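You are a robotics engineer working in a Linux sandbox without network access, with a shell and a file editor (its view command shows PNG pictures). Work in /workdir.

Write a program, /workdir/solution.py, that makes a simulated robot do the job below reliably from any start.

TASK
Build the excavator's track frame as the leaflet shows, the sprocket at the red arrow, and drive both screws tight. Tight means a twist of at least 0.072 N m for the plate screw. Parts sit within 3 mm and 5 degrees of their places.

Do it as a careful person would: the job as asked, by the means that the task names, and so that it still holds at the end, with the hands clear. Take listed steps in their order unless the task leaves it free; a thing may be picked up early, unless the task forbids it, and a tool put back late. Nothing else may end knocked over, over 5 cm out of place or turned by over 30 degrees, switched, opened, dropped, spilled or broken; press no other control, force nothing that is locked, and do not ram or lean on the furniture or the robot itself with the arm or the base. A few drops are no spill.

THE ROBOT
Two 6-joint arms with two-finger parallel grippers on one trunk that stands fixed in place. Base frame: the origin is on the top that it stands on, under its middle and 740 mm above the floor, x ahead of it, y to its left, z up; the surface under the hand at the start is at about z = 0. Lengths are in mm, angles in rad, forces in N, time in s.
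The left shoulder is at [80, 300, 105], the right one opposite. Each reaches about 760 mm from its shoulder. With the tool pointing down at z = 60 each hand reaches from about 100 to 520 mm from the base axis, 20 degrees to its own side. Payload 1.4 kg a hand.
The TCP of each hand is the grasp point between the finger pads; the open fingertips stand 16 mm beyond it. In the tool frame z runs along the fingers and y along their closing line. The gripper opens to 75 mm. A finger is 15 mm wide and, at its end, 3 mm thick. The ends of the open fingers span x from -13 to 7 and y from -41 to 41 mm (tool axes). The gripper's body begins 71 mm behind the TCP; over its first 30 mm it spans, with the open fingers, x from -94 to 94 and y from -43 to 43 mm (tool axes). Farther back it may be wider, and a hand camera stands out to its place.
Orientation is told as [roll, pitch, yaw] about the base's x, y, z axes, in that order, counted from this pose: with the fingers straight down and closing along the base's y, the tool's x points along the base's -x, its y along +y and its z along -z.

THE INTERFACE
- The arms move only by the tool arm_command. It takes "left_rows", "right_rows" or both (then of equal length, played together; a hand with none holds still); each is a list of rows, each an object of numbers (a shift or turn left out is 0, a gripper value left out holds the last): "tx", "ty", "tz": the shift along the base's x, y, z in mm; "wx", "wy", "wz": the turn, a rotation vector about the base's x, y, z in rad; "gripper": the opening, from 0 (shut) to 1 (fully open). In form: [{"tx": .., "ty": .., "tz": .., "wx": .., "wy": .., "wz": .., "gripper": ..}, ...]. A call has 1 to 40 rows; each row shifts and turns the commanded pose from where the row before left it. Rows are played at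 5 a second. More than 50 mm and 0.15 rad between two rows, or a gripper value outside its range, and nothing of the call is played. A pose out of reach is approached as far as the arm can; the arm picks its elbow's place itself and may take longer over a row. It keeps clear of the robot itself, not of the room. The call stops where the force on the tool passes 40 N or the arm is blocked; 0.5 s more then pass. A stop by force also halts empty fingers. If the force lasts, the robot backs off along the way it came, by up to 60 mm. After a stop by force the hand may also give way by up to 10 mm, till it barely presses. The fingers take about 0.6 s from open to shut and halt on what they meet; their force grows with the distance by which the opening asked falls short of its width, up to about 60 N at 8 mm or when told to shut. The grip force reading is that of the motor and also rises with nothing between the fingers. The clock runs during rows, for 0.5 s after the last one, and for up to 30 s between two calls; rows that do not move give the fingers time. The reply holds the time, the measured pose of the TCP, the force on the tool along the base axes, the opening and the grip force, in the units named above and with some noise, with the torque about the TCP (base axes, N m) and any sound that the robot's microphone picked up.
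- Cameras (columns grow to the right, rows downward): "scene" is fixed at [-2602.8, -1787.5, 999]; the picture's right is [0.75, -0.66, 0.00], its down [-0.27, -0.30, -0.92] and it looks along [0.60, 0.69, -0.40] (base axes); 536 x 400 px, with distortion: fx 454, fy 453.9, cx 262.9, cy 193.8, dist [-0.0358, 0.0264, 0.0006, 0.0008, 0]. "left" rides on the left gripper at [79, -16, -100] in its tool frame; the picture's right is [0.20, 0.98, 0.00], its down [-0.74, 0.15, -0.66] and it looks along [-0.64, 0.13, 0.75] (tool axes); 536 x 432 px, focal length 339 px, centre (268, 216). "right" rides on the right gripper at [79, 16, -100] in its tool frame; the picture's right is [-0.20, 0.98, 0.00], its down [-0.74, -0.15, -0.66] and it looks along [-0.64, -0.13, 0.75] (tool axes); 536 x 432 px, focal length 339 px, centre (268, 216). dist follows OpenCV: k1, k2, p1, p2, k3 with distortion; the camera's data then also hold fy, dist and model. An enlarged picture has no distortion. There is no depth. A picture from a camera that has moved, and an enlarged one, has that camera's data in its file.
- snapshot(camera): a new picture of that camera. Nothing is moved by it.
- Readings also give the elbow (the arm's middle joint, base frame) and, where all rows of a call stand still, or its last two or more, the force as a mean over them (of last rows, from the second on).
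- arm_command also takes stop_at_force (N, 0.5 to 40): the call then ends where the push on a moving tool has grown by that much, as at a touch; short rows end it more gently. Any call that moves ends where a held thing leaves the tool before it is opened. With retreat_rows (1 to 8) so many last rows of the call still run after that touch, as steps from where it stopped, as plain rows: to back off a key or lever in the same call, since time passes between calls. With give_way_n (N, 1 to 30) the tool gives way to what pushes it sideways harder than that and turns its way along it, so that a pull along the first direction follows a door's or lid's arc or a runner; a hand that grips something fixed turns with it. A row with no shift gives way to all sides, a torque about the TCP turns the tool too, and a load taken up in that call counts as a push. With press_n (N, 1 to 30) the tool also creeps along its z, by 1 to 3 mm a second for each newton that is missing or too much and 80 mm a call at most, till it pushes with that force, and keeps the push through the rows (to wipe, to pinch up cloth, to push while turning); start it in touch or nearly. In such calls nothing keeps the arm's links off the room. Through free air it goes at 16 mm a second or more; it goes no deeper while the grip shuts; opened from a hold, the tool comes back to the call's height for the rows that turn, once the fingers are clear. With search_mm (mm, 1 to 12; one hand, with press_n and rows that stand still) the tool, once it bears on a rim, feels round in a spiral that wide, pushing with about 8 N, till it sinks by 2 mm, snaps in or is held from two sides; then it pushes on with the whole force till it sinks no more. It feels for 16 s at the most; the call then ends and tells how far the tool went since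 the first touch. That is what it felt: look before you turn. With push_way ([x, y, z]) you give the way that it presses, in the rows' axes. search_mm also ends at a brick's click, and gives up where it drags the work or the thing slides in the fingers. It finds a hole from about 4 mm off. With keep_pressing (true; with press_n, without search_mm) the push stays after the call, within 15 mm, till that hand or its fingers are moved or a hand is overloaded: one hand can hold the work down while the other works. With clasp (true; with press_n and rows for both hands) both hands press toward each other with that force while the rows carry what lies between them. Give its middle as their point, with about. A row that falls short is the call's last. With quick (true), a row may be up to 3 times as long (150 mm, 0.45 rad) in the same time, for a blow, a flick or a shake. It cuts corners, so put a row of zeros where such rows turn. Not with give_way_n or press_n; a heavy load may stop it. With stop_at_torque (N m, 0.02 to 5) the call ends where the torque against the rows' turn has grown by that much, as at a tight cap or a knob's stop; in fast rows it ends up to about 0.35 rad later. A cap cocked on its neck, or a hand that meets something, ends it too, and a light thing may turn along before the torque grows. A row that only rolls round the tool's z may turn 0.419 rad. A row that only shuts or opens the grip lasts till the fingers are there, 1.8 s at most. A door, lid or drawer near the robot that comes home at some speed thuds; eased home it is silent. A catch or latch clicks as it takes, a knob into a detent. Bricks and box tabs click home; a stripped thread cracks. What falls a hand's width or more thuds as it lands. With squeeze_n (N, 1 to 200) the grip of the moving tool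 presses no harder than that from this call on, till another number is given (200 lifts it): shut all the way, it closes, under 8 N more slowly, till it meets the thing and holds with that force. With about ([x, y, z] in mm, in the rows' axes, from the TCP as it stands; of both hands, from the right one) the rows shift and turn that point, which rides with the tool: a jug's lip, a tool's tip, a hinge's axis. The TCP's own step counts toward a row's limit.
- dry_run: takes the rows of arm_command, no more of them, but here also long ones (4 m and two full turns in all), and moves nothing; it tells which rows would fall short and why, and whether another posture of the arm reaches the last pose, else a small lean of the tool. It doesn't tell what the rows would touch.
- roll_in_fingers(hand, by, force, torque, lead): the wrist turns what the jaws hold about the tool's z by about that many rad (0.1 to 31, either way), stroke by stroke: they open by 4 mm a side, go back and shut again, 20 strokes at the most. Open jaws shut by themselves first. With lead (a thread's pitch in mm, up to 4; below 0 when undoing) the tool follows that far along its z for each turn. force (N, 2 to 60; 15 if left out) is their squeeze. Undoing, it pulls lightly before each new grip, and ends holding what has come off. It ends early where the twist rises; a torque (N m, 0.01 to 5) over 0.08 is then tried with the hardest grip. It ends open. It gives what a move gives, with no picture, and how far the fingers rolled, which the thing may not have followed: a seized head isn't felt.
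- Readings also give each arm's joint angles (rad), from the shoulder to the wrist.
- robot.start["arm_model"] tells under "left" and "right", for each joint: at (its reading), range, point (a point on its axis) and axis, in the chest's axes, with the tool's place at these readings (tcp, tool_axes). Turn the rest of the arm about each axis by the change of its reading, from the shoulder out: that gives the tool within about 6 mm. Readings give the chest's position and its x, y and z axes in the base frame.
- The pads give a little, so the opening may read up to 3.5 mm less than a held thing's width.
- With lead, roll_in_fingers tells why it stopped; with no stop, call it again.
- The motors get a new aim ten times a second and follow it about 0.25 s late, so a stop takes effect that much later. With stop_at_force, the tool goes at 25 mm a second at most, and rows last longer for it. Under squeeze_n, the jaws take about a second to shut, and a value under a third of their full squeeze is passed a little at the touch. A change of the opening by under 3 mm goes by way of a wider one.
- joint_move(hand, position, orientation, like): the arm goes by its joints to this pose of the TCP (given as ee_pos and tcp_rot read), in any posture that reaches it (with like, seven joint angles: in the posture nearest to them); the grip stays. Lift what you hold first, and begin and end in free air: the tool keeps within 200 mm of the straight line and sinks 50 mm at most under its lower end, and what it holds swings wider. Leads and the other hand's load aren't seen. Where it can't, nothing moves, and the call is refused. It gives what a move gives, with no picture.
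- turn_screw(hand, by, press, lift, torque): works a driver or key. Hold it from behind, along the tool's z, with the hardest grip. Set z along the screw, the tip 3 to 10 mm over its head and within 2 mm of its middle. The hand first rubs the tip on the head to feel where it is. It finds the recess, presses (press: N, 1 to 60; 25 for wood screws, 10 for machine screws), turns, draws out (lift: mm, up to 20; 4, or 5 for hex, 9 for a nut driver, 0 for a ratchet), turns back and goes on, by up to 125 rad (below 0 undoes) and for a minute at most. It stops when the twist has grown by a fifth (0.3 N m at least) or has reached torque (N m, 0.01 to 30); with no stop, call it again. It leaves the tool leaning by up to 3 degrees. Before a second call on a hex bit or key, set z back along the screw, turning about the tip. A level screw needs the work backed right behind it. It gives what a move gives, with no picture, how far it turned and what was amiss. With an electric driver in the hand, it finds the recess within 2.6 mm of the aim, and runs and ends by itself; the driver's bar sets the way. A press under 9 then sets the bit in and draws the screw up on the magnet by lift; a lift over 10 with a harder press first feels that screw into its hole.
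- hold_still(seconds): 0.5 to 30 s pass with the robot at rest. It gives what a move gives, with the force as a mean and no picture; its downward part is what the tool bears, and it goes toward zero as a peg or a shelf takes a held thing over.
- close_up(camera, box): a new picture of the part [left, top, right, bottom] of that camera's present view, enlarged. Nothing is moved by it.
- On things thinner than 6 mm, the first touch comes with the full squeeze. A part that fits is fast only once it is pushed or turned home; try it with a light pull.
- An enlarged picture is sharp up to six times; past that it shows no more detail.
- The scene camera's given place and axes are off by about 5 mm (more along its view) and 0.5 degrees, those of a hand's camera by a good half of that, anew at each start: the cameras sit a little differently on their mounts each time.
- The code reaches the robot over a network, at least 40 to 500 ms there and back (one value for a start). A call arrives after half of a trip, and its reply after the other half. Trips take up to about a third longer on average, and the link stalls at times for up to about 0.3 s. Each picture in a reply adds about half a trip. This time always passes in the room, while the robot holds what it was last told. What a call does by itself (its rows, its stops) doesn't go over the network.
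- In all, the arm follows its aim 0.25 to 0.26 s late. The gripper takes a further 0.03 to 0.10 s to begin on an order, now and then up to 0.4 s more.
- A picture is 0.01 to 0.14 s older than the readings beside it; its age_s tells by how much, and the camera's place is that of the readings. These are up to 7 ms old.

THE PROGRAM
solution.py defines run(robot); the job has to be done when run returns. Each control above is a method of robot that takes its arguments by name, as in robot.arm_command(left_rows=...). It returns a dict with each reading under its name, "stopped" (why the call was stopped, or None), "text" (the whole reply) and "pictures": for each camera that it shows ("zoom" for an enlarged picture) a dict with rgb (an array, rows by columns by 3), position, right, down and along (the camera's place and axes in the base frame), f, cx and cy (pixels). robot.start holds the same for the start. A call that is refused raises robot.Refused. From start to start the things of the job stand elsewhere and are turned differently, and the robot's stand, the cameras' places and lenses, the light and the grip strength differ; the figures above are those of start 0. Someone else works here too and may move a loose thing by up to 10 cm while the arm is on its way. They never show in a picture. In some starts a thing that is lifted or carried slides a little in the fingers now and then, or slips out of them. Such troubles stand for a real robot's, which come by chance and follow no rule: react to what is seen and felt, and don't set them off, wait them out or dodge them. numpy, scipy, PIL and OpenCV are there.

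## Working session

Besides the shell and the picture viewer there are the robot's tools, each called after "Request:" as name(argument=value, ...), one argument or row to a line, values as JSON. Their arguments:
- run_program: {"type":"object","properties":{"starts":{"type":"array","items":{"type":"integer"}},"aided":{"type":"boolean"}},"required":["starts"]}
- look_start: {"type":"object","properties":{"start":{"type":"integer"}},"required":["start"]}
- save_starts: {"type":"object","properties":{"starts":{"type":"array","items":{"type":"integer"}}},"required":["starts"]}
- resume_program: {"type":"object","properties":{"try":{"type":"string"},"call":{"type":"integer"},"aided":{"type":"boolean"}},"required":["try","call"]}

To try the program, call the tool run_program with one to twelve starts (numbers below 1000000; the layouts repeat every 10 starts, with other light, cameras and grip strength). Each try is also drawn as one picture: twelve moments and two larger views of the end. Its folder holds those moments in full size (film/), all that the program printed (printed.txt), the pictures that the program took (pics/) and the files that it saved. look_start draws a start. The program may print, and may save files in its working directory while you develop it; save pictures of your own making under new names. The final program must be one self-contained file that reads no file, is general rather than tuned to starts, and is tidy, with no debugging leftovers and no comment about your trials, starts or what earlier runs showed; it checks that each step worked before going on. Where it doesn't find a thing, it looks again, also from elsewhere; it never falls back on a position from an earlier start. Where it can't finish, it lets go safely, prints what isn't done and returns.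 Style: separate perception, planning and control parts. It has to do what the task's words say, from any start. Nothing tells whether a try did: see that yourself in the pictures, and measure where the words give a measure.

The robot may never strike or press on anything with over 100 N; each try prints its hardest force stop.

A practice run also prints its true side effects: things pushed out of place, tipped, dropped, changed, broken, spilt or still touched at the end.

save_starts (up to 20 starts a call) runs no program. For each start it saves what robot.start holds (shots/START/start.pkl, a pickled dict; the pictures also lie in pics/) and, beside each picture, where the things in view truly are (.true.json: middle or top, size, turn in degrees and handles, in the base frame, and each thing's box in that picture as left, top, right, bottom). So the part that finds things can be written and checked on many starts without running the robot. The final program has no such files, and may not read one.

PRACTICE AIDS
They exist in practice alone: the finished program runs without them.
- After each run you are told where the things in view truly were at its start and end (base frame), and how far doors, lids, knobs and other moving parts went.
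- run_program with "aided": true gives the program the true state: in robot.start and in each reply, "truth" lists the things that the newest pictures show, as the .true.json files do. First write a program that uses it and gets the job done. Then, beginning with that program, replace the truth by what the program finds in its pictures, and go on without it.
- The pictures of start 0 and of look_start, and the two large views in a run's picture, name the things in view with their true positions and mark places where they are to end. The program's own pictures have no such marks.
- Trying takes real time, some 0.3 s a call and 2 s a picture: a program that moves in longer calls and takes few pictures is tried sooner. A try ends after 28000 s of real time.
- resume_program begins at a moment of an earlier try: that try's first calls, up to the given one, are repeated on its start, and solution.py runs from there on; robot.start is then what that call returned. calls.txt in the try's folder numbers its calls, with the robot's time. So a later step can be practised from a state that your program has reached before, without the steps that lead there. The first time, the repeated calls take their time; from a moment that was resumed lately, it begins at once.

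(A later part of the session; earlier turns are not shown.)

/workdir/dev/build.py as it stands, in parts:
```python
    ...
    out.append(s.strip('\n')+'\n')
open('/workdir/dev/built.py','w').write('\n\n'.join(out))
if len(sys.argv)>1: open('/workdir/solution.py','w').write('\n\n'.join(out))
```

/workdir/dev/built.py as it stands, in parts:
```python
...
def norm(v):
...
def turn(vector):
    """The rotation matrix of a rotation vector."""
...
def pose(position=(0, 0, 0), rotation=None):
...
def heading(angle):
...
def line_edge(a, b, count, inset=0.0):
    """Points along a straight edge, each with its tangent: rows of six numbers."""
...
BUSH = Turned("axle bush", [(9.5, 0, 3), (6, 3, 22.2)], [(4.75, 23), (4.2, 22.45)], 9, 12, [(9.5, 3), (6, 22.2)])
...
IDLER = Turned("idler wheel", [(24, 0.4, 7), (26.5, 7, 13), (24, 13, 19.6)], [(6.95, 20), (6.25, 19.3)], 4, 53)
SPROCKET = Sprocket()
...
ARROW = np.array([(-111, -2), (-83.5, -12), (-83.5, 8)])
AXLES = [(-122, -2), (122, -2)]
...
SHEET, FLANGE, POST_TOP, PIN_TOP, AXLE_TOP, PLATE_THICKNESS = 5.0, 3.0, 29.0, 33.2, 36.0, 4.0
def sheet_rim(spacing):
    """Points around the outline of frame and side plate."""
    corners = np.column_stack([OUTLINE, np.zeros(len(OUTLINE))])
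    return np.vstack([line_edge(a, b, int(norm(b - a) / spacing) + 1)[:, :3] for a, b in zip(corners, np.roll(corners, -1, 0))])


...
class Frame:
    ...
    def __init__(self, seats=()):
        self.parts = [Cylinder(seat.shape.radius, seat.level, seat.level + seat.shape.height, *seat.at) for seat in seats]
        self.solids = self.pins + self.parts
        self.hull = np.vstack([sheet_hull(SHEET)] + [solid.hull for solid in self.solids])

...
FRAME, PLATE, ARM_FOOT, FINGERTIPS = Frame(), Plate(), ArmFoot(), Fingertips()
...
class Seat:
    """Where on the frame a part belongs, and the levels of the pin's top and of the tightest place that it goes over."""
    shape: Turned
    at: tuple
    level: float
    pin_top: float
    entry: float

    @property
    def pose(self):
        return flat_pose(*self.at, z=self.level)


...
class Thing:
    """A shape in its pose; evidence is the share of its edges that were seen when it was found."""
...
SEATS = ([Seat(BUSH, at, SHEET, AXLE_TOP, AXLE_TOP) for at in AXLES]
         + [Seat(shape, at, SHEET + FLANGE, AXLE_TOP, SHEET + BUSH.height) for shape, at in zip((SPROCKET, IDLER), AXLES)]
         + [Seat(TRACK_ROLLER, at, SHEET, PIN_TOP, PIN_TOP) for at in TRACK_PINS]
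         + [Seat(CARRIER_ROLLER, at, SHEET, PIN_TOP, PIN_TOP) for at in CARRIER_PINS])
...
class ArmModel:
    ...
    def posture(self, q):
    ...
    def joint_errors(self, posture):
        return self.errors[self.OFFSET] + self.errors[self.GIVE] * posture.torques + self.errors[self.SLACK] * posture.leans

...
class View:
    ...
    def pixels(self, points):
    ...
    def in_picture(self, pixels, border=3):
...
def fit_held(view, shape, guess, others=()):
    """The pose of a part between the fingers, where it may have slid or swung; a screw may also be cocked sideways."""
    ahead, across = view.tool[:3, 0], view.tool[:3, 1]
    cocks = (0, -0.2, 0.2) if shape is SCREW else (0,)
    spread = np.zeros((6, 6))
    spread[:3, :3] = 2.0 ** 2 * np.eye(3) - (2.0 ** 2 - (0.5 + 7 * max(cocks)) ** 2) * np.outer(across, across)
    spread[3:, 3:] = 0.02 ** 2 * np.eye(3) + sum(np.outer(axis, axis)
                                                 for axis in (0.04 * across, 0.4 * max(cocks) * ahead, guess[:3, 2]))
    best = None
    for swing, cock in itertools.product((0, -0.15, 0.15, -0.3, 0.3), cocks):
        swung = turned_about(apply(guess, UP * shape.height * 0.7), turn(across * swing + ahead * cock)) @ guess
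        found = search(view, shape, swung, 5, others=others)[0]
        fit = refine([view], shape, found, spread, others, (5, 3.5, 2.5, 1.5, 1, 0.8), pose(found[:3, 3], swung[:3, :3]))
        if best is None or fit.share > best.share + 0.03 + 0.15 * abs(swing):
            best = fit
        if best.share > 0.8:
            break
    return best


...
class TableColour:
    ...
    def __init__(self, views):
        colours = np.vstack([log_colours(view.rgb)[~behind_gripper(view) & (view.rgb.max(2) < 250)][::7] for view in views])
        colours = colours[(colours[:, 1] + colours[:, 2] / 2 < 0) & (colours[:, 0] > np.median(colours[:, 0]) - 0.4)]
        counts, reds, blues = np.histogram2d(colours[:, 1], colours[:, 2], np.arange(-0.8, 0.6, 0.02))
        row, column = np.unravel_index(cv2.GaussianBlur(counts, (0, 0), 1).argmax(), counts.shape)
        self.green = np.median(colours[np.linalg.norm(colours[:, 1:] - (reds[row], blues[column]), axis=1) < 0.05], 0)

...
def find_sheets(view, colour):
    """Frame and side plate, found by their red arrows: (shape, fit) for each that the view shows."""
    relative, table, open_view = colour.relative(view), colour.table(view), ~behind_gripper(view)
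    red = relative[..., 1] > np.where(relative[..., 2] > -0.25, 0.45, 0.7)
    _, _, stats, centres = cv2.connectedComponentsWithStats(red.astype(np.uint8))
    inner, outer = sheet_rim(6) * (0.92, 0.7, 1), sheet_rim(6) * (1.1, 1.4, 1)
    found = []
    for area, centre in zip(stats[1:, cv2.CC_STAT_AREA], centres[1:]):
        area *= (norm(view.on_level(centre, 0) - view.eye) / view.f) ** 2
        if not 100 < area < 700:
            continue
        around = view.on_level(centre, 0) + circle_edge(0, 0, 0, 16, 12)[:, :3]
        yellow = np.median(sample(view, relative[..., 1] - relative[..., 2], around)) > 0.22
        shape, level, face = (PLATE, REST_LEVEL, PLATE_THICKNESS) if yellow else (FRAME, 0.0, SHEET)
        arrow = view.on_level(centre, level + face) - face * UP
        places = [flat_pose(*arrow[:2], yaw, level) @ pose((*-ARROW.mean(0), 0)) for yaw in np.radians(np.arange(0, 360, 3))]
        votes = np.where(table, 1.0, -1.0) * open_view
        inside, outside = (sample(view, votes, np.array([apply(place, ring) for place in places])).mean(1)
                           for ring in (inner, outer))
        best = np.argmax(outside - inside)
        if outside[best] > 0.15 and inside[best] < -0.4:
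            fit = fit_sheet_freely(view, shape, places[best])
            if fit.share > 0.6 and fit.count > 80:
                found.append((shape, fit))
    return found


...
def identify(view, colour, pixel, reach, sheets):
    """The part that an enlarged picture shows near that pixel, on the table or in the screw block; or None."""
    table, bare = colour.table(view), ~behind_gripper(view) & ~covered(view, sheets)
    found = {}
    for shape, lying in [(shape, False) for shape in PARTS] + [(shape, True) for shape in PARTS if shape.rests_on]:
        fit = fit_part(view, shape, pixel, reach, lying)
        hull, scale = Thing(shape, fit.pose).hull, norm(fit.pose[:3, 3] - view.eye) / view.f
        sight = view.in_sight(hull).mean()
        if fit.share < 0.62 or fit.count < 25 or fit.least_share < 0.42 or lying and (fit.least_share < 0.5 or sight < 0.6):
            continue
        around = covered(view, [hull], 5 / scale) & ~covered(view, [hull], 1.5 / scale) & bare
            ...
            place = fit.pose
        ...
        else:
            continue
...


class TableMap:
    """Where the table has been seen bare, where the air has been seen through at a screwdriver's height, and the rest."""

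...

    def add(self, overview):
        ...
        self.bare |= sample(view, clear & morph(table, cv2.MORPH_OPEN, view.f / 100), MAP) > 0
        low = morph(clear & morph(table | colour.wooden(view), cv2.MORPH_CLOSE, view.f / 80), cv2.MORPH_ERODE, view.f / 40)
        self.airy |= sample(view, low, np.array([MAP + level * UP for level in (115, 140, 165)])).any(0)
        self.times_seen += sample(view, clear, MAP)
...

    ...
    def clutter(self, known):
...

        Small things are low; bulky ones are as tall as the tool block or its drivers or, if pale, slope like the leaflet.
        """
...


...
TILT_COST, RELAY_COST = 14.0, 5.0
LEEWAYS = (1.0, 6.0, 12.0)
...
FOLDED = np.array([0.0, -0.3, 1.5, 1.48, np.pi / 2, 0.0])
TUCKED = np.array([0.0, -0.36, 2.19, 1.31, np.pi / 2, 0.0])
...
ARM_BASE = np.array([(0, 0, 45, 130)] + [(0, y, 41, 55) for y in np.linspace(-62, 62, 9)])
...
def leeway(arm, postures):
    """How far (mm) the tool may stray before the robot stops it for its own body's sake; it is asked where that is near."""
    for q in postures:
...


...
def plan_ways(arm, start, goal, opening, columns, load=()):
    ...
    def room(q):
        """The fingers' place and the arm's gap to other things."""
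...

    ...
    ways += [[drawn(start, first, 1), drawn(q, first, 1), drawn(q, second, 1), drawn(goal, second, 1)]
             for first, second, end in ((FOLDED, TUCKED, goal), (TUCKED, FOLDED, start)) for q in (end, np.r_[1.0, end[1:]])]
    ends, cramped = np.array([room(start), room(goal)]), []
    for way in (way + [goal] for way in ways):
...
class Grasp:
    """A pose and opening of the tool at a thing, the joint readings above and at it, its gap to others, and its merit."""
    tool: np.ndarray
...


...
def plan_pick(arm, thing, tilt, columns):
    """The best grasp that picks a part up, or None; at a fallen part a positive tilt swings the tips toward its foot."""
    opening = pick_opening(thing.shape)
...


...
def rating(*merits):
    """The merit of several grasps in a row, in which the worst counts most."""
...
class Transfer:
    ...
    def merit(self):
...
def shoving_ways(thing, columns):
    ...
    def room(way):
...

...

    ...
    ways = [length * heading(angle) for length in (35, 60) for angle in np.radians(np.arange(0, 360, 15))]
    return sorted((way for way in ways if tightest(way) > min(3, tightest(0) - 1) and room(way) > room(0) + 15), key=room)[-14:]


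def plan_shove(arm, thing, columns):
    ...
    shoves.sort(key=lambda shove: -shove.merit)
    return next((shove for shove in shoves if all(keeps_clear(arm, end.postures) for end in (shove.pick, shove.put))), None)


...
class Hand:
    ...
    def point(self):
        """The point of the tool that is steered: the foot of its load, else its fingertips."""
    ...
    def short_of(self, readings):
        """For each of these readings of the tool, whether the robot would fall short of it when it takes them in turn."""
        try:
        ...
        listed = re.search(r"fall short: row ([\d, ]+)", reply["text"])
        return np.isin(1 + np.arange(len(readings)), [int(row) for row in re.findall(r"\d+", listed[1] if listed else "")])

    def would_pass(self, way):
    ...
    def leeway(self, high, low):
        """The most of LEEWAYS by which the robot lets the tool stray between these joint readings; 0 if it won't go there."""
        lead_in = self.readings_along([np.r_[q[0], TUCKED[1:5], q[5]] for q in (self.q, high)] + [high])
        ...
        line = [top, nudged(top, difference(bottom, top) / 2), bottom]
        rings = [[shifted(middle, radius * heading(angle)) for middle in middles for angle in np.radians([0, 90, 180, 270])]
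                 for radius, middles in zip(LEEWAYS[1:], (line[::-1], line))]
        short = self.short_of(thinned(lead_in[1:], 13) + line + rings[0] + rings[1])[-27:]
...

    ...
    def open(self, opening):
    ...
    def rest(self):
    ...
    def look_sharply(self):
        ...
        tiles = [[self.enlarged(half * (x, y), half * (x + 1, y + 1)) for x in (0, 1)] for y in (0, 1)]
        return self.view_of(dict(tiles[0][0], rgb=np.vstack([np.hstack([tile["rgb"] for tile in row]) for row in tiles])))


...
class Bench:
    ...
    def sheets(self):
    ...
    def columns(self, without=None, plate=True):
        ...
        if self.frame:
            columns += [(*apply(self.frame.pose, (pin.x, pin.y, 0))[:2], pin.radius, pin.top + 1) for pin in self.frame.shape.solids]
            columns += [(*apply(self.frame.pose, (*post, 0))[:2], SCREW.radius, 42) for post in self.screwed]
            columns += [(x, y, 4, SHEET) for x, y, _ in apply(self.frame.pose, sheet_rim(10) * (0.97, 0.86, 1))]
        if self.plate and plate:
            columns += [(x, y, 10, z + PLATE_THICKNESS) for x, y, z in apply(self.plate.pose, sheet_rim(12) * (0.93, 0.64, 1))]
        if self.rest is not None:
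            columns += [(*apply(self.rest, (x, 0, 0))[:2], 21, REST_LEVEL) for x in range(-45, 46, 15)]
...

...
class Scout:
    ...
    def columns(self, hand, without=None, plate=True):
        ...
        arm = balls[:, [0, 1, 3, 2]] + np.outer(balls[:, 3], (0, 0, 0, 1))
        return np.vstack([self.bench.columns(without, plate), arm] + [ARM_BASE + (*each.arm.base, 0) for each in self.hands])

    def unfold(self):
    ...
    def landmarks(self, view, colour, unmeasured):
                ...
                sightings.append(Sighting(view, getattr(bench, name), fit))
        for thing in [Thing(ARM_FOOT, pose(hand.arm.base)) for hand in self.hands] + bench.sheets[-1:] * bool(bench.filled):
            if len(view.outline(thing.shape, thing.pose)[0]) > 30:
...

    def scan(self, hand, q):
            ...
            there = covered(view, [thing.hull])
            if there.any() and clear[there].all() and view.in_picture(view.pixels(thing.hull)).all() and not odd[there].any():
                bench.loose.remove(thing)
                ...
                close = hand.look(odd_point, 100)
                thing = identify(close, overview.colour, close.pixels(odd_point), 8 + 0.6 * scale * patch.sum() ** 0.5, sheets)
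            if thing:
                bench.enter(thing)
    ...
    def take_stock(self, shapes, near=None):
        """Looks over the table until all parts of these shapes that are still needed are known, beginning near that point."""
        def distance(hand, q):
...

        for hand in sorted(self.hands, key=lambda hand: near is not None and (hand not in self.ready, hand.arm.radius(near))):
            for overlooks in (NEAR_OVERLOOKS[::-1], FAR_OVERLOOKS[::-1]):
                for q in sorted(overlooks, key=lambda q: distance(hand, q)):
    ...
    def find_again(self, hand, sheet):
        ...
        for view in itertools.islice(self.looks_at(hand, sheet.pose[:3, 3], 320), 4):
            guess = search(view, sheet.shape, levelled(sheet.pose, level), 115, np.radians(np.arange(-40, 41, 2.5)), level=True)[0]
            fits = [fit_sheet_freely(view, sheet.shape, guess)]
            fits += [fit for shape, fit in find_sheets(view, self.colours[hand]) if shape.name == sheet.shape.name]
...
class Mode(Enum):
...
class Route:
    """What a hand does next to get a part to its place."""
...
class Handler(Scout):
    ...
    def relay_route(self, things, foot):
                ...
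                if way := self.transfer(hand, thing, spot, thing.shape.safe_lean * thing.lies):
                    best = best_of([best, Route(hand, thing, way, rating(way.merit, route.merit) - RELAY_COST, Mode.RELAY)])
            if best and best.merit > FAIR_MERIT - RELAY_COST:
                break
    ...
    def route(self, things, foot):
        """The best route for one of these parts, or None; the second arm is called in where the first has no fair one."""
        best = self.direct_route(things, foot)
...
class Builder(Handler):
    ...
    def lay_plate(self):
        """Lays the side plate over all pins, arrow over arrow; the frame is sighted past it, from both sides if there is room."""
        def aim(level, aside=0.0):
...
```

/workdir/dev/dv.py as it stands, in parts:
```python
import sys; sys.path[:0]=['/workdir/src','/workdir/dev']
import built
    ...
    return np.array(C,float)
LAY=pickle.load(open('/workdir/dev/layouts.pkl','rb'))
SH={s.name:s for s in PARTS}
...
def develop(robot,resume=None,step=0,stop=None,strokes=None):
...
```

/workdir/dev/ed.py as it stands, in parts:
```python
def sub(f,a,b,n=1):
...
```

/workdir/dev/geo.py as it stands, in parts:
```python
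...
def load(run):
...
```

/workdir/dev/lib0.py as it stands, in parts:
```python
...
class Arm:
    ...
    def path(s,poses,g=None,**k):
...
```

```bash
cd /workdir/dev; cp built.py /tmp/before.py; cp -r ../src src_v10; python - <<'E'
from ed import sub
sub('b_shapes.py','''    return np.vstack([line_edge(a, b, int(norm(b - a) / spacing) + 1)[:, :3] for a, b in zip(corners, np.roll(corners, -1, 0))])''',
'''    return np.vstack([line_edge(a, b, int(norm(b - a) / spacing) + 1)[:, :3]
                      for a, b in zip(corners, np.roll(corners, -1, 0))])''')
sub('b_shapes.py','''seat.level + seat.shape.height, *seat.at) for seat in seats]''','''seat.level + seat.shape.height, *seat.at)
                      for seat in seats]''')
sub('b_shapes.py','''Where on the frame a part belongs, and the levels of the pin's top and of the tightest place that it goes over.''','''Where on the frame a part belongs, and the levels of its pin's top and of the tightest place on the way.''')
sub('b_shapes.py','''SHEET + BUSH.height) for shape, at in zip((SPROCKET, IDLER), AXLES)]''','''SHEET + BUSH.height)
            for shape, at in zip((SPROCKET, IDLER), AXLES)]''')
sub('c_arm.py','''        return self.errors[self.OFFSET] + self.errors[self.GIVE] * posture.torques + self.errors[self.SLACK] * posture.leans''',
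'''        return (self.errors[self.OFFSET] + self.errors[self.GIVE] * posture.torques
                + self.errors[self.SLACK] * posture.leans)''')
sub('d_fit.py','''(5, 3.5, 2.5, 1.5, 1, 0.8), pose(found[:3, 3], swung[:3, :3]))''','''(5, 3.5, 2.5, 1.5, 1, 0.8),
                     pose(found[:3, 3], swung[:3, :3]))''')
sub('e_scene.py','''(view.rgb.max(2) < 250)][::7] for view in views])''','''(view.rgb.max(2) < 250)][::7]
                             for view in views])''')
sub('e_scene.py','''pose((*-ARROW.mean(0), 0)) for yaw in np.radians(np.arange(0, 360, 3))]''','''pose((*-ARROW.mean(0), 0))
                  for yaw in np.radians(np.arange(0, 360, 3))]''')
sub('e_scene.py','''        if fit.share < 0.62 or fit.count < 25 or fit.least_share < 0.42 or lying and (fit.least_share < 0.5 or sight < 0.6):''',
'''        if (fit.share < 0.62 or fit.count < 25 or fit.least_share < 0.42
                or lying and (fit.least_share < 0.5 or sight < 0.6)):''')
sub('e_scene.py','''Where the table has been seen bare, where the air has been seen through at a screwdriver's height, and the rest.''','''Where the table has been seen bare, and where the air has been seen through at a screwdriver's height.''')
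sub('e_scene.py','''cv2.MORPH_CLOSE, view.f / 80), cv2.MORPH_ERODE, view.f / 40)''','''cv2.MORPH_CLOSE, view.f / 80),
                    cv2.MORPH_ERODE, view.f / 40)''')
sub('e_scene.py','''Small things are low; bulky ones are as tall as the tool block or its drivers or, if pale, slope like the leaflet.''','''Small things are low; bulky ones are as tall as the tool block or its drivers; pale ones slope like the leaflet.''')
sub('f_plan.py','''How far (mm) the tool may stray before the robot stops it for its own body's sake; it is asked where that is near.''','''How far (mm) the tool may stray before the robot stops it for its own body's sake; close to that it is asked.''')
sub('f_plan.py','''(TUCKED, FOLDED, start)) for q in (end, np.r_[1.0, end[1:]])]''','''(TUCKED, FOLDED, start))
             for q in (end, np.r_[1.0, end[1:]])]''')
sub('f_plan.py','''A pose and opening of the tool at a thing, the joint readings above and at it, its gap to others, and its merit.''','''The tool's pose and opening at a thing, the joint readings above and at it, its gap to others and its merit.''')
sub('f_plan.py','''The best grasp that picks a part up, or None; at a fallen part a positive tilt swings the tips toward its foot.''','''The best grasp that picks a part up, or None; a positive tilt swings the tips toward a fallen part's foot.''')
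sub('f_plan.py','''room(way) > room(0) + 15), key=room)[-14:]''','''room(way) > room(0) + 15),
                  key=room)[-14:]''')
sub('f_plan.py','''    return next((shove for shove in shoves if all(keeps_clear''','''    return next((shove for shove in shoves
                 if all(keeps_clear''')
sub('g_hand.py','''For each of these readings of the tool, whether the robot would fall short of it when it takes them in turn.''','''For each of these readings of the tool, taken in turn, whether the robot would fall short of it.''')
sub('g_hand.py','''np.isin(1 + np.arange(len(readings)), [int(row)''','''np.isin(1 + np.arange(len(readings)),
                       [int(row)''')
sub('g_hand.py','''The most of LEEWAYS by which the robot lets the tool stray between these joint readings; 0 if it won't go there.''','''The most of LEEWAYS by which the tool may stray between these joint readings; 0 if it can't go there.''')
sub('g_hand.py','''radius * heading(angle)) for middle in middles for angle''','''radius * heading(angle))
                  for middle in middles for angle''')
sub('g_hand.py','''dict(tiles[0][0], rgb=np.vstack(''','''dict(tiles[0][0],
                                 rgb=np.vstack(''')
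sub('h_bench.py','''pin.radius, pin.top + 1) for pin in''','''pin.radius, pin.top + 1)
                        for pin in''')
sub('h_bench.py','''(x, y, 10, z + PLATE_THICKNESS) for x, y, z in''','''(x, y, 10, z + PLATE_THICKNESS)
                        for x, y, z in''')
sub('h_bench.py','''plate), arm] + [ARM_BASE''','''plate), arm]
                         + [ARM_BASE''')
sub('h_bench.py','''        for thing in [Thing(ARM_FOOT, pose(hand.arm.base)) for hand in self.hands] + bench.sheets[-1:] * bool(bench.filled):''',
'''        for thing in ([Thing(ARM_FOOT, pose(hand.arm.base)) for hand in self.hands]
                      + bench.sheets[-1:] * bool(bench.filled)):''')
sub('h_bench.py','''            if there.any() and clear[there].all() and view.in_picture(view.pixels(thing.hull)).all() and not odd[there].any():''',
'''            if (there.any() and clear[there].all() and view.in_picture(view.pixels(thing.hull)).all()
                    and not odd[there].any()):''')
sub('h_bench.py','''close.pixels(odd_point), 8 + 0.6''','''close.pixels(odd_point),
                                 8 + 0.6''')
sub('h_bench.py','''Looks over the table until all parts of these shapes that are still needed are known, beginning near that point.''','''Looks over the table, beginning near that point, until all needed parts of these shapes are known.''')
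sub('h_bench.py','''sorted(self.hands, key=lambda hand: near is not None and (hand''','''sorted(self.hands,
                           key=lambda hand: near is not None and (hand''')
sub('h_bench.py','''level), 115, np.radians(np.arange(-40, 41, 2.5)), level=True)[0]''','''level), 115,
                           np.radians(np.arange(-40, 41, 2.5)), level=True)[0]''')
sub('i_job.py','''Route(hand, thing, way, rating(way.merit, route.merit) - RELAY_COST, Mode.RELAY)])''','''Route(hand, thing, way, rating(way.merit, route.merit) - RELAY_COST,
                                                Mode.RELAY)])''')
sub('i_job.py','''The best route for one of these parts, or None; the second arm is called in where the first has no fair one.''','''The best route for one of these parts, or None; without a fair one the second arm is called in.''')
sub('i_job.py','''Lays the side plate over all pins, arrow over arrow; the frame is sighted past it, from both sides if there is room.''','''Lays the side plate over all pins, arrow over arrow, after sighting the frame past it from the sides.''')
E
python build.py; awk '{ if (length($0)>120) print FILENAME":"FNR": "$0 }' ../src/*.py; python - <<'E'
import ast
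def d(f):
    t=ast.parse(open(f).read())
    for n in ast.walk(t):
        if isinstance(n,(ast.FunctionDef,ast.ClassDef,ast.Module)) and ast.get_docstring(n): n.body=n.body[1:]
    return ast.dump(t)
print(d('/tmp/before.py')==d('/workdir/dev/built.py'))
E
cat > traced.py <<'E'
# one self-contained file: the program plus the tracing of dv.py
b=open('/workdir/dev/built.py').read(); d=open('/workdir/dev/dv.py').read()
d=d.replace("import sys; sys.path[:0]=['/workdir/src','/workdir/dev']","import sys").replace("LAY=pickle.load(open('/workdir/dev/layouts.pkl','rb'))","")
open('/workdir/solution.py','w').write(f'''import sys, types, io, contextlib
for name, text in (("built", {b!r}), ("dv", {d!r})):
    sys.modules[name] = types.ModuleType(name)
    exec(compile(text, name + ".py", "exec"), sys.modules[name].__dict__)
def run(robot):
    out = io.StringIO()
    try:
        with contextlib.redirect_stdout(out):
            sys.modules["dv"].develop(robot)
    finally:
        open("trace.txt", "w").write(out.getvalue())
        for line in out.getvalue().splitlines():
            if "Setback" in line or "UNDONE" in line:
                print(line[line.rfind("]", 0, max(line.find("Setback"), 0)) + 1:][:150])
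''')
E
python traced.py; python -c "
import ast;ast.parse(open('/workdir/solution.py').read())"
```

```text
True
```

Request:
run_program(
  starts=[51,52,53,54,55,56,57,58,59,60,61,62],
)

```text
start 51: the program ran to its end; ended at 1971 s after 1494 calls; force stops 0; side effects: none; picture: runs/051_start51/film.png
truly, at the start (base frame, mm): track frame middle [286.0, -166.0, 18.0], turned -48.0 degrees; idler wheel middle [367.0, -391.0, 10.0], turned 122.0 degrees; track roller middle [502.0, -364.0, 12.0], turned -162.0 degrees; side plate middle [393.0, -31.0, 16.0], turned -55.0 degrees; plate screw middle [545.0, -101.0, 8.0], turned -57.0 degrees; plate screw middle [465.0, -228.0, 8.0], turned 77.0 degrees; box of shims middle [326.0, 393.0, 25.0], turned -43.0 degrees; screw block middle [513.0, -187.0, 10.0], turned -45.0 degrees; box of track bolts middle [225.0, 483.0, 29.0], turned -44.0 degrees; electric cross screwdriver middle [640.0, -250.0, 159.0], turned -28.0 degrees; electric cross screwdriver shaft middle [640.0, -249.0, 55.0], turned to -0.0 degrees (shut 0.0, open 360.0); tool block middle [677.0, -268.0, 35.0], turned -28.0 degrees; cross screwdriver middle [714.0, -287.0, 101.0], turned -28.0 degrees; track frame leaflet middle [571.0, 96.0, 133.0], turned -44.0 degrees
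truly, at the end (base frame, mm): idler wheel middle [369.0, -256.0, 18.0], turned 98.0 degrees; side plate middle [289.0, -163.0, 31.0], turned -48.0 degrees; plate screw middle [276.0, -134.0, 29.0], turned 14.0 degrees; box of track bolts middle [225.0, 483.0, 29.0], turned -44.0 degrees; box of shims middle [326.0, 393.0, 25.0], turned -43.0 degrees
truly, parts that move: electric cross screwdriver shaft turns from 0 (shut) to 360 (open) degrees: -0 at the start, -0 to -0 on the way, -0 at the end; way bar (green end pushed in: it drives in; red: o slides from -5 (shut) to 5 (open) mm: 5 at the start, 5 to 5 on the way, 5 at the end
Setback in fitting part 8 (track roller): the right arm stopped: stopped in row 7 (right hand): the held thing left the tool; the commanded pose is no
UNDONE [] sim 1970.4 real 3277

start 52: the program ran to its end; ended at 1547 s after 1470 calls; force stops 0; side effects: none; picture: runs/051_start52/film.png
truly, at the start (base frame, mm): track frame middle [301.0, -142.0, 18.0], turned 141.0 degrees; axle bush middle [282.0, 185.0, 12.0], turned 131.0 degrees; idler wheel middle [571.0, -475.0, 10.0], turned 10.0 degrees; track roller middle [320.0, -441.0, 12.0], turned 144.0 degrees; track roller middle [374.0, -396.0, 12.0], turned -57.0 degrees; side plate middle [355.0, -63.0, 16.0], turned -45.0 degrees; plate screw middle [449.0, -193.0, 8.0], turned 60.0 degrees; box of shims middle [326.0, 393.0, 25.0], turned -43.0 degrees; screw block middle [513.0, -187.0, 10.0], turned -45.0 degrees; box of track bolts middle [225.0, 483.0, 29.0], turned -44.0 degrees; way bar (green end pushed in: it drives in; red: o middle [628.0, -284.0, 108.0], slid to 5.0 (shut -5.0, open 5.0); electric cross screwdriver middle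 [629.0, -280.0, 159.0], turned -19.0 degrees; electric cross screwdriver shaft middle [629.0, -279.0, 55.0], turned to -0.0 degrees (shut 0.0, open 360.0); tool block middle [669.0, -292.0, 35.0], turned -19.0 degrees; cross screwdriver middle [708.0, -306.0, 101.0], turned -19.0 degrees; track frame leaflet middle [610.0, 49.0, 133.0], turned -45.0 degrees
truly, at the end (base frame, mm): track frame middle [300.0, -141.0, 18.0], turned 141.0 degrees; axle bush middle [206.0, -63.0, 17.0], turned -42.0 degrees; drive sprocket middle [395.0, -217.0, 18.0], turned 49.0 degrees; side plate middle [300.0, -142.0, 31.0], turned 141.0 degrees; plate screw middle [317.0, -168.0, 29.0], turned 10.0 degrees; box of track bolts middle [225.0, 483.0, 29.0], turned -44.0 degrees; box of shims middle [326.0, 393.0, 25.0], turned -43.0 degrees
truly, parts that move: way bar (green end pushed in: it drives in; red: o slides from -5 (shut) to 5 (open) mm: 5 at the start, 5 to 5 on the way, 5 at the end; electric cross screwdriver shaft turns from 0 (shut) to 360 (open) degrees: -0 at the start, -0 to -0 on the way, -0 at the end
Setback in fitting part 6 (track roller): the track roller isn't where it was seen
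UNDONE [] sim 1547.3 real 2606

start 53: the program ran to its end; ended at 2621 s after 2234 calls; force stops 0; side effects: none; picture: runs/051_start53/film.png
truly, at the start (base frame, mm): track frame middle [165.0, -121.0, 18.0], turned 178.0 degrees; axle bush middle [425.0, 212.0, 12.0], turned 149.0 degrees; idler wheel middle [245.0, -333.0, 10.0], turned -88.0 degrees; track roller middle [453.0, 110.0, 12.0], turned -39.0 degrees; side plate middle [443.0, -76.0, 16.0], turned -84.0 degrees; plate screw middle [482.0, -324.0, 20.0], turned -88.0 degrees; screw block middle [482.0, -304.0, 10.0], turned -88.0 degrees; electric cross screwdriver middle [506.0, -421.0, 159.0], turned -73.0 degrees; tool block middle [520.0, -461.0, 35.0], turned -73.0 degrees; cross screwdriver middle [532.0, -500.0, 101.0], turned -73.0 degrees; box of track bolts middle [700.0, 383.0, 29.0], turned -89.0 degrees; box of shims middle [708.0, 247.0, 25.0], turned -88.0 degrees; track frame leaflet middle [664.0, -97.0, 133.0], turned -86.0 degrees
truly, at the end (base frame, mm): track frame middle [165.0, -122.0, 18.0], turned 178.0 degrees; drive sprocket middle [287.0, -125.0, 18.0], turned 113.0 degrees; idler wheel middle [43.0, -115.0, 18.0], turned -115.0 degrees; track roller middle [97.0, -98.0, 17.0], turned 76.0 degrees; track roller middle [143.0, -99.0, 17.0], turned -47.0 degrees; track roller middle [189.0, -101.0, 17.0], turned 136.0 degrees; track roller middle [235.0, -103.0, 17.0], turned -176.0 degrees; side plate middle [165.0, -122.0, 31.0], turned 178.0 degrees; plate screw middle [208.0, -105.0, 36.0], turned -8.0 degrees; electric cross screwdriver middle [506.0, -421.0, 159.0], turned -73.0 degrees; way bar (green end pushed in: it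 drives in; red: o middle [502.0, -423.0, 108.0], slid to 5.0 (shut -5.0, open 5.0); cross screwdriver middle [532.0, -500.0, 101.0], turned -73.0 degrees; electric cross screwdriver shaft middle [507.0, -421.0, 55.0], turned to -0.0 degrees (shut 0.0, open 360.0); tool block middle [520.0, -461.0, 35.0], turned -73.0 degrees; screw block middle [481.0, -303.0, 10.0], turned -88.0 degrees
truly, parts that move: way bar (green end pushed in: it drives in; red: o slides from -5 (shut) to 5 (open) mm: 5 at the start, 5 to 5 on the way, 5 at the end; electric cross screwdriver shaft turns from 0 (shut) to 360 (open) degrees: -0 at the start, -0 to -0 on the way, -0 at the end
Setback in fitting part 4 (idler wheel): the idler wheel isn't where it was seen
Setback in fitting part 6 (track roller): the right arm stopped: stopped in row 1 (right hand): the held thing left the tool; the commanded pose is no
Setback in setting screw 1: the screw doesn't stand in its hole
Setback in setting screw 2: no plate screw is to be seen
Setback in setting screw 2: no plate screw is to be seen
Setback in setting screw 2: no plate screw is to be seen
UNDONE ['setting screw 2', 'driving screw 1', 'driving screw 2', 'trying screw 1 once more'] sim 2621.0 real 3193

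start 54: the program ran to its end; ended at 1626 s after 1503 calls; force stops 0; side effects: none; picture: runs/051_start54/film.png
truly, at the start (base frame, mm): track frame middle [286.0, -125.0, 18.0], turned -86.0 degrees; drive sprocket middle [257.0, 117.0, 10.0], turned -105.0 degrees; idler wheel middle [160.0, -406.0, 10.0], turned -133.0 degrees; track roller middle [502.0, 137.0, 12.0], turned 169.0 degrees; track roller middle [373.0, -136.0, 12.0], turned 15.0 degrees; track roller middle [273.0, -329.0, 12.0], turned -69.0 degrees; side plate middle [445.0, -31.0, 16.0], turned -89.0 degrees; plate screw middle [502.0, -187.0, 8.0], turned -64.0 degrees; plate screw middle [370.0, -253.0, 8.0], turned 21.0 degrees; screw block middle [430.0, -295.0, 10.0], turned -90.0 degrees; way bar (green end pushed in: it drives in; red: o middle [422.0, -425.0, 108.0], slid to 5.0 (shut -5.0, open 5.0); electric cross screwdriver middle [427.0, -427.0, 159.0], turned -109.0 degrees; electric cross screwdriver shaft middle [427.0, -427.0, 55.0], turned to -0.0 degrees (shut 0.0, open 360.0); tool block middle [414.0, -467.0, 35.0], turned -109.0 degrees; cross screwdriver middle [401.0, -506.0, 101.0], turned -109.0 degrees; box of track bolts middle [700.0, 383.0, 29.0], turned -89.0 degrees
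truly, at the end (base frame, mm): track frame middle [285.0, -125.0, 18.0], turned -87.0 degrees; idler wheel middle [291.0, -246.0, 18.0], turned -133.0 degrees; track roller middle [269.0, -195.0, 17.0], turned 136.0 degrees; carrier roller middle [302.0, -54.0, 17.0], turned -55.0 degrees; side plate middle [285.0, -125.0, 31.0], turned -87.0 degrees; plate screw middle [294.0, -94.0, 29.0], turned 17.0 degrees; cross screwdriver middle [401.0, -506.0, 101.0], turned -109.0 degrees; electric cross screwdriver middle [427.0, -427.0, 159.0], turned -109.0 degrees; way bar (green end pushed in: it drives in; red: o middle [422.0, -425.0, 108.0], slid to 5.0 (shut -5.0, open 5.0); electric cross screwdriver shaft middle [427.0, -427.0, 55.0], turned to -0.0 degrees (shut 0.0, open 360.0); tool block middle [414.0, -467.0, 35.0], turned -109.0 degrees; screw block middle [430.0, -295.0, 10.0], turned -90.0 degrees
truly, parts that move: way bar (green end pushed in: it drives in; red: o slides from -5 (shut) to 5 (open) mm: 5 at the start, 5 to 5 on the way, 5 at the end; electric cross screwdriver shaft turns from 0 (shut) to 360 (open) degrees: -0 at the start, -0 to -0 on the way, -0 at the end
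UNDONE [] sim 1625.7 real 2823

start 55: the program ran to its end; ended at 2816 s after 2378 calls; force stops 0; side effects: none; picture: runs/051_start55/film.png
truly, at the start (base frame, mm): track frame middle [35.0, -124.0, 18.0], turned 175.0 degrees; side plate middle [265.0, -63.0, 16.0], turned -93.0 degrees; plate screw middle [348.0, -279.0, 8.0], turned 124.0 degrees; plate screw middle [355.0, -380.0, 8.0], turned 179.0 degrees; track frame leaflet middle [499.0, -153.0, 133.0], turned -96.0 degrees; screw block middle [280.0, -295.0, 10.0], turned -90.0 degrees; box of shims middle [558.0, 247.0, 25.0], turned -88.0 degrees; box of track bolts middle [550.0, 383.0, 29.0], turned -89.0 degrees; electric cross screwdriver middle [207.0, -445.0, 159.0], turned -65.0 degrees; tool block middle [225.0, -482.0, 35.0], turned -65.0 degrees; cross screwdriver middle [243.0, -520.0, 101.0], turned -65.0 degrees
truly, at the end (base frame, mm): track frame middle [34.0, -126.0, 18.0], turned 176.0 degrees; axle bush middle [-88.0, -116.0, 17.0], turned -134.0 degrees; axle bush middle [156.0, -132.0, 17.0], turned -48.0 degrees; idler wheel middle [-87.0, -116.0, 18.0], turned -117.0 degrees; carrier roller middle [102.0, -152.0, 17.0], turned 163.0 degrees; carrier roller middle [-37.0, -142.0, 17.0], turned -77.0 degrees; side plate middle [34.0, -126.0, 31.0], turned 176.0 degrees; plate screw middle [-2.0, -134.0, 29.0], turned 77.0 degrees; plate screw middle [63.0, -138.0, 29.0], turned -106.0 degrees; electric cross screwdriver middle [207.0, -445.0, 159.0], turned -65.0 degrees; cross screwdriver middle [243.0, -520.0, 101.0], turned -65.0 degrees; tool block middle [225.0, -482.0, 35.0], turned -65.0 degrees; screw block middle [280.0, -295.0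, 10.0], turned -90.0 degrees; box of track bolts middle [550.0, 383.0, 29.0], turned -89.0 degrees
truly, parts that move: way bar (green end pushed in: it drives in; red: o slides from -5 (shut) to 5 (open) mm: 5 at the start, 5 to 5 on the way, 5 at the end
UNDONE [] sim 2815.4 real 4294

start 56: the program ran to its end; ended at 1815 s after 1791 calls; force stops 0; side effects: none; picture: runs/051_start56/film.png
truly, at the start (base frame, mm): track frame middle [218.0, -154.0, 18.0], turned 162.0 degrees; axle bush middle [442.0, 271.0, 12.0], turned 84.0 degrees; idler wheel middle [404.0, -470.0, 10.0], turned -37.0 degrees; side plate middle [409.0, -37.0, 16.0], turned -93.0 degrees; plate screw middle [430.0, -268.0, 20.0], turned -98.0 degrees; plate screw middle [477.0, -241.0, 8.0], turned 90.0 degrees; screw block middle [428.0, -288.0, 10.0], turned -98.0 degrees; way bar (green end pushed in: it drives in; red: o middle [549.0, -359.0, 108.0], slid to 5.0 (shut -5.0, open 5.0); electric cross screwdriver middle [553.0, -360.0, 159.0], turned -108.0 degrees; electric cross screwdriver shaft middle [554.0, -360.0, 55.0], turned to -0.0 degrees (shut 0.0, open 360.0); cross screwdriver middle [529.0, -440.0, 101.0], turned -108.0 degrees; tool block middle [541.0, -400.0, 35.0], turned -108.0 degrees; box of shims middle [708.0, 297.0, 25.0], turned -88.0 degrees; box of track bolts middle [700.0, 433.0, 29.0], turned -89.0 degrees; track frame leaflet middle [662.0, -30.0, 133.0], turned -88.0 degrees
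truly, at the end (base frame, mm): track frame middle [217.0, -155.0, 18.0], turned 162.0 degrees; axle bush middle [101.0, -114.0, 17.0], turned 78.0 degrees; drive sprocket middle [334.0, -192.0, 18.0], turned -51.0 degrees; idler wheel middle [101.0, -114.0, 18.0], turned -177.0 degrees; track roller middle [202.0, -128.0, 17.0], turned -54.0 degrees; track roller middle [158.0, -113.0, 17.0], turned -77.0 degrees; side plate middle [217.0, -155.0, 31.0], turned 161.0 degrees; plate screw middle [242.0, -174.0, 29.0], turned 87.0 degrees; cross screwdriver middle [529.0, -440.0, 101.0], turned -108.0 degrees; electric cross screwdriver middle [553.0, -360.0, 159.0], turned -108.0 degrees; screw block middle [428.0, -288.0, 10.0], turned -98.0 degrees; tool block middle [541.0, -400.0, 35.0], turned -108.0 degrees
truly, parts that move: way bar (green end pushed in: it drives in; red: o slides from -5 (shut) to 5 (open) mm: 5 at the start, 5 to 5 on the way, 5 at the end; electric cross screwdriver shaft turns from 0 (shut) to 360 (open) degrees: -0 at the start, -0 to -0 on the way, -0 at the end
Setback in fitting part 8 (track roller): the track roller isn't where it was seen
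Setback in setting screw 2: the plate screw isn't where it was seen
Setback in setting screw 2: the plate screw isn't seen between the fingers
UNDONE [] sim 1814.8 real 2917

start 57: the program ran to its end; ended at 1934 s after 1489 calls; force stops 0; side effects: none; picture: runs/051_start57/film.png
truly, at the start (base frame, mm): track frame middle [287.0, -234.0, 18.0], turned -104.0 degrees; idler wheel middle [140.0, -491.0, 10.0], turned -134.0 degrees; track roller middle [266.0, -486.0, 12.0], turned -109.0 degrees; track roller middle [316.0, -463.0, 12.0], turned 94.0 degrees; carrier roller middle [374.0, -203.0, 12.0], turned 67.0 degrees; side plate middle [427.0, -185.0, 16.0], turned -90.0 degrees; plate screw middle [482.0, -304.0, 8.0], turned 100.0 degrees; plate screw middle [502.0, -330.0, 8.0], turned -45.0 degrees; screw block middle [430.0, -395.0, 10.0], turned -90.0 degrees; plate rest middle [427.0, -185.0, 7.0], turned -90.0 degrees; track frame leaflet middle [668.0, -263.0, 133.0], turned -92.0 degrees; electric cross screwdriver middle [498.0, -555.0, 159.0], turned -112.0 degrees; box of track bolts middle [700.0, 283.0, 29.0], turned -89.0 degrees; tool block middle [483.0, -595.0, 35.0], turned -112.0 degrees; cross screwdriver middle [467.0, -633.0, 101.0], turned -112.0 degrees; box of shims middle [708.0, 147.0, 25.0], turned -88.0 degrees
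truly, at the end (base frame, mm): track frame middle [290.0, -235.0, 18.0], turned -104.0 degrees; idler wheel middle [258.0, -352.0, 18.0], turned -141.0 degrees; carrier roller middle [327.0, -172.0, 17.0], turned 55.0 degrees; side plate middle [290.0, -235.0, 31.0], turned -104.0 degrees; plate screw middle [307.0, -208.0, 29.0], turned 163.0 degrees; electric cross screwdriver middle [498.0, -555.0, 159.0], turned -112.0 degrees; way bar (green end pushed in: it drives in; red: o middle [493.0, -554.0, 108.0], slid to 5.0 (shut -5.0, open 5.0); cross screwdriver middle [467.0, -633.0, 101.0], turned -112.0 degrees; screw block middle [430.0, -395.0, 10.0], turned -90.0 degrees; electric cross screwdriver shaft middle [498.0, -555.0, 55.0], turned to -0.0 degrees (shut 0.0, open 360.0); tool block middle [483.0, -595.0, 35.0], turned -112.0 degrees; plate rest middle [428.0, -185.0, 7.0], turned -90.0 degrees
truly, parts that move: way bar (green end pushed in: it drives in; red: o slides from -5 (shut) to 5 (open) mm: 5 at the start, 5 to 5 on the way, 5 at the end; electric cross screwdriver shaft turns from 0 (shut) to 360 (open) degrees: -0 at the start, -0 to -0 on the way, -0 at the end
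Setback in fitting part 2 (axle bush): the axle bush isn't where it was seen
UNDONE [] sim 1933.4 real 3232

start 58: the program ran to its end; ended at 1745 s after 1528 calls; force stops 0; side effects: none; picture: runs/051_start58/film.png
truly, at the start (base frame, mm): track frame middle [327.0, -184.0, 18.0], turned 134.0 degrees; idler wheel middle [224.0, -236.0, 10.0], turned -29.0 degrees; track roller middle [577.0, -385.0, 12.0], turned -164.0 degrees; track roller middle [522.0, -367.0, 12.0], turned 62.0 degrees; side plate middle [338.0, -10.0, 16.0], turned -45.0 degrees; plate screw middle [395.0, -164.0, 8.0], turned 152.0 degrees; plate screw middle [472.0, -248.0, 8.0], turned 40.0 degrees; box of shims middle [326.0, 393.0, 25.0], turned -43.0 degrees; screw block middle [513.0, -187.0, 10.0], turned -45.0 degrees; box of track bolts middle [225.0, 483.0, 29.0], turned -44.0 degrees; way bar (green end pushed in: it drives in; red: o middle [649.0, -253.0, 108.0], slid to 5.0 (shut -5.0, open 5.0); electric cross screwdriver middle [652.0, -250.0, 159.0], turned -46.0 degrees; electric cross screwdriver shaft middle [653.0, -249.0, 55.0], turned to -0.0 degrees (shut 0.0, open 360.0); tool block middle [682.0, -279.0, 35.0], turned -46.0 degrees; cross screwdriver middle [711.0, -309.0, 101.0], turned -46.0 degrees; track frame leaflet middle [510.0, 48.0, 133.0], turned -51.0 degrees
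truly, at the end (base frame, mm): track frame middle [327.0, -183.0, 18.0], turned 134.0 degrees; drive sprocket middle [412.0, -270.0, 18.0], turned 111.0 degrees; side plate middle [326.0, -183.0, 31.0], turned 133.0 degrees; plate screw middle [340.0, -212.0, 29.0], turned 116.0 degrees; box of track bolts middle [225.0, 483.0, 29.0], turned -44.0 degrees; box of shims middle [326.0, 393.0, 25.0], turned -43.0 degrees
truly, parts that move: way bar (green end pushed in: it drives in; red: o slides from -5 (shut) to 5 (open) mm: 5 at the start, 5 to 5 on the way, 5 at the end; electric cross screwdriver shaft turns from 0 (shut) to 360 (open) degrees: -0 at the start, -0 to -0 on the way, -0 at the end
Setback in fitting part 5 (track roller): the right arm stopped: stopped in row 7 (right hand): the held thing left the tool; the commanded pose is no
UNDONE [] sim 1745.1 real 2756

start 59: the program ran to its end; ended at 1020 s after 1164 calls; force stops 0; side effects: none; picture: runs/051_start59/film.png
truly, at the start (base frame, mm): track frame middle [272.0, -118.0, 18.0], turned 125.0 degrees; idler wheel middle [240.0, -368.0, 10.0], turned 5.0 degrees; track roller middle [381.0, -311.0, 12.0], turned 87.0 degrees; carrier roller middle [526.0, -351.0, 12.0], turned -80.0 degrees; side plate middle [371.0, 8.0, 16.0], turned -47.0 degrees; plate screw middle [539.0, -103.0, 8.0], turned 75.0 degrees; box of shims middle [326.0, 393.0, 25.0], turned -43.0 degrees; screw block middle [513.0, -187.0, 10.0], turned -45.0 degrees; way bar (green end pushed in: it drives in; red: o middle [645.0, -298.0, 108.0], slid to 5.0 (shut -5.0, open 5.0); electric cross screwdriver middle [646.0, -293.0, 159.0], turned -15.0 degrees; box of track bolts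 middle [225.0, 483.0, 29.0], turned -44.0 degrees; electric cross screwdriver shaft middle [646.0, -293.0, 55.0], turned to -0.0 degrees (shut 0.0, open 360.0); tool block middle [687.0, -303.0, 35.0], turned -15.0 degrees; track frame leaflet middle [524.0, 92.0, 133.0], turned -43.0 degrees; cross screwdriver middle [727.0, -314.0, 101.0], turned -15.0 degrees
truly, at the end (base frame, mm): track frame middle [272.0, -118.0, 18.0], turned 125.0 degrees; axle bush middle [344.0, -216.0, 17.0], turned 121.0 degrees; axle bush middle [203.0, -17.0, 17.0], turned -29.0 degrees; drive sprocket middle [276.0, -60.0, 21.0], turned -103.0 degrees; idler wheel middle [240.0, -368.0, 10.0], turned 5.0 degrees; track roller middle [59.0, 174.0, 12.0], turned 118.0 degrees; track roller middle [381.0, -311.0, 12.0], turned 87.0 degrees; track roller middle [313.0, -408.0, 12.0], turned -117.0 degrees; carrier roller middle [34.0, -121.0, 12.0], turned -59.0 degrees; side plate middle [371.0, 8.0, 16.0], turned -47.0 degrees; box of track bolts middle [225.0, 483.0, 29.0], turned -44.0 degrees; box of shims middle [326.0, 393.0, 25.0], turned -43.0 degrees
truly, parts that move: way bar (green end pushed in: it drives in; red: o slides from -5 (shut) to 5 (open) mm: 5 at the start, 5 to 5 on the way, 5 at the end; electric cross screwdriver shaft turns from 0 (shut) to 360 (open) degrees: -0 at the start, -0 to -0 on the way, -0 at the end
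Setback in fitting part 3 (drive sprocket): the right arm stopped: stopped in row 11 (right hand): the held thing left the tool; the commanded pose is
Setback in fitting part 3 (drive sprocket): no drive sprocket is to be seen
Setback in fitting part 3 (drive sprocket): no drive sprocket is to be seen
Setback in fitting part 3 (drive sprocket): no drive sprocket is to be seen
UNDONE ['fitting part 3 (drive sprocket)', 'fitting part 4 (idler wheel)', 'fitting part 5 (track roller)', 'fitting part 6 (track roller)', 'fitting

start 60: the program ran to its end; ended at 1824 s after 1542 calls; force stops 0; side effects: none; picture: runs/051_start60/film.png
truly, at the start (base frame, mm): track frame middle [248.0, -177.0, 18.0], turned -95.0 degrees; drive sprocket middle [347.0, -49.0, 10.0], turned -14.0 degrees; idler wheel middle [312.0, -535.0, 10.0], turned -172.0 degrees; side plate middle [435.0, -186.0, 16.0], turned -93.0 degrees; plate screw middle [510.0, -309.0, 8.0], turned 112.0 degrees; plate screw middle [495.0, -361.0, 8.0], turned 136.0 degrees; screw block middle [430.0, -395.0, 10.0], turned -90.0 degrees; plate rest middle [435.0, -186.0, 7.0], turned -93.0 degrees; track frame leaflet middle [638.0, -263.0, 133.0], turned -92.0 degrees; electric cross screwdriver middle [470.0, -529.0, 159.0], turned -93.0 degrees; tool block middle [468.0, -571.0, 35.0], turned -93.0 degrees; box of track bolts middle [700.0, 283.0, 29.0], turned -89.0 degrees; cross screwdriver middle [466.0, -612.0, 101.0], turned -93.0 degrees; box of shims middle [708.0, 147.0, 25.0], turned -88.0 degrees
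truly, at the end (base frame, mm): track frame middle [247.0, -178.0, 18.0], turned -95.0 degrees; idler wheel middle [234.0, -300.0, 18.0], turned 157.0 degrees; carrier roller middle [274.0, -111.0, 17.0], turned 58.0 degrees; side plate middle [247.0, -178.0, 31.0], turned -95.0 degrees; plate screw middle [260.0, -149.0, 29.0], turned -114.0 degrees; electric cross screwdriver middle [470.0, -529.0, 159.0], turned -93.0 degrees; way bar (green end pushed in: it drives in; red: o middle [465.0, -529.0, 108.0], slid to 5.0 (shut -5.0, open 5.0); cross screwdriver middle [466.0, -612.0, 101.0], turned -93.0 degrees; electric cross screwdriver shaft middle [470.0, -529.0, 55.0], turned to -0.0 degrees (shut 0.0, open 360.0); screw block middle [430.0, -395.0, 10.0], turned -90.0 degrees; tool block middle [468.0, -571.0, 35.0], turned -93.0 degrees; plate rest middle [434.0, -186.0, 7.0], turned -93.0 degrees
truly, parts that move: way bar (green end pushed in: it drives in; red: o slides from -5 (shut) to 5 (open) mm: 5 at the start, 5 to 5 on the way, 5 at the end; electric cross screwdriver shaft turns from 0 (shut) to 360 (open) degrees: -0 at the start, -0 to -0 on the way, -0 at the end
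UNDONE [] sim 1824.1 real 2884

start 61: the program ran to its end; ended at 1589 s after 1372 calls; force stops 0; side effects: none; picture: runs/051_start61/film.png
truly, at the start (base frame, mm): track frame middle [286.0, -166.0, 18.0], turned -48.0 degrees; idler wheel middle [367.0, -391.0, 10.0], turned 122.0 degrees; track roller middle [502.0, -364.0, 12.0], turned -162.0 degrees; side plate middle [393.0, -31.0, 16.0], turned -55.0 degrees; plate screw middle [545.0, -101.0, 8.0], turned -57.0 degrees; plate screw middle [465.0, -228.0, 8.0], turned 77.0 degrees; box of shims middle [326.0, 393.0, 25.0], turned -43.0 degrees; screw block middle [513.0, -187.0, 10.0], turned -45.0 degrees; box of track bolts middle [225.0, 483.0, 29.0], turned -44.0 degrees; way bar (green end pushed in: it drives in; red: o middle [637.0, -254.0, 108.0], slid to 5.0 (shut -5.0, open 5.0); electric cross screwdriver middle [640.0, -250.0, 159.0], turned -28.0 degrees; electric cross screwdriver shaft middle [640.0, -249.0, 55.0], turned to -0.0 degrees (shut 0.0, open 360.0); tool block middle [677.0, -268.0, 35.0], turned -28.0 degrees; cross screwdriver middle [714.0, -287.0, 101.0], turned -28.0 degrees; track frame leaflet middle [571.0, 96.0, 133.0], turned -44.0 degrees
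truly, at the end (base frame, mm): track frame middle [289.0, -164.0, 18.0], turned -48.0 degrees; idler wheel middle [368.0, -256.0, 18.0], turned 115.0 degrees; side plate middle [289.0, -164.0, 31.0], turned -49.0 degrees; plate screw middle [277.0, -135.0, 29.0], turned 48.0 degrees; box of track bolts middle [225.0, 483.0, 29.0], turned -44.0 degrees; box of shims middle [326.0, 393.0, 25.0], turned -43.0 degrees
truly, parts that move: way bar (green end pushed in: it drives in; red: o slides from -5 (shut) to 5 (open) mm: 5 at the start, 5 to 5 on the way, 5 at the end; electric cross screwdriver shaft turns from 0 (shut) to 360 (open) degrees: -0 at the start, -0 to -0 on the way, -0 at the end
Setback in fitting part 7 (track roller): the track roller isn't where it was seen
UNDONE [] sim 1589.1 real 2752

start 62: the program ran to its end; ended at 1902 s after 1413 calls; force stops 0; side effects: none; picture: runs/051_start62/film.png
truly, at the start (base frame, mm): track frame middle [301.0, -142.0, 18.0], turned 141.0 degrees; axle bush middle [282.0, 185.0, 12.0], turned 131.0 degrees; idler wheel middle [571.0, -475.0, 10.0], turned 10.0 degrees; track roller middle [320.0, -441.0, 12.0], turned 144.0 degrees; track roller middle [374.0, -396.0, 12.0], turned -57.0 degrees; side plate middle [355.0, -63.0, 16.0], turned -45.0 degrees; plate screw middle [449.0, -193.0, 8.0], turned 60.0 degrees; box of shims middle [326.0, 393.0, 25.0], turned -43.0 degrees; screw block middle [513.0, -187.0, 10.0], turned -45.0 degrees; box of track bolts middle [225.0, 483.0, 29.0], turned -44.0 degrees; way bar (green end pushed in: it drives in; red: o middle [628.0, -284.0, 108.0], slid to 5.0 (shut -5.0, open 5.0); electric cross screwdriver middle [629.0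, -280.0, 159.0], turned -19.0 degrees; electric cross screwdriver shaft middle [629.0, -279.0, 55.0], turned to -0.0 degrees (shut 0.0, open 360.0); tool block middle [669.0, -292.0, 35.0], turned -19.0 degrees; cross screwdriver middle [708.0, -306.0, 101.0], turned -19.0 degrees; track frame leaflet middle [610.0, 49.0, 133.0], turned -45.0 degrees
truly, at the end (base frame, mm): track frame middle [302.0, -140.0, 18.0], turned 141.0 degrees; axle bush middle [208.0, -62.0, 17.0], turned -54.0 degrees; track roller middle [333.0, -138.0, 17.0], turned -143.0 degrees; side plate middle [301.0, -140.0, 31.0], turned 141.0 degrees; plate screw middle [319.0, -167.0, 29.0], turned 26.0 degrees; box of track bolts middle [225.0, 483.0, 29.0], turned -44.0 degrees; box of shims middle [326.0, 393.0, 25.0], turned -43.0 degrees
truly, parts that move: way bar (green end pushed in: it drives in; red: o slides from -5 (shut) to 5 (open) mm: 5 at the start, 5 to 5 on the way, 5 at the end; electric cross screwdriver shaft turns from 0 (shut) to 360 (open) degrees: -0 at the start, -0 to -0 on the way, -0 at the end
UNDONE [] sim 1901.5 real 2857
```

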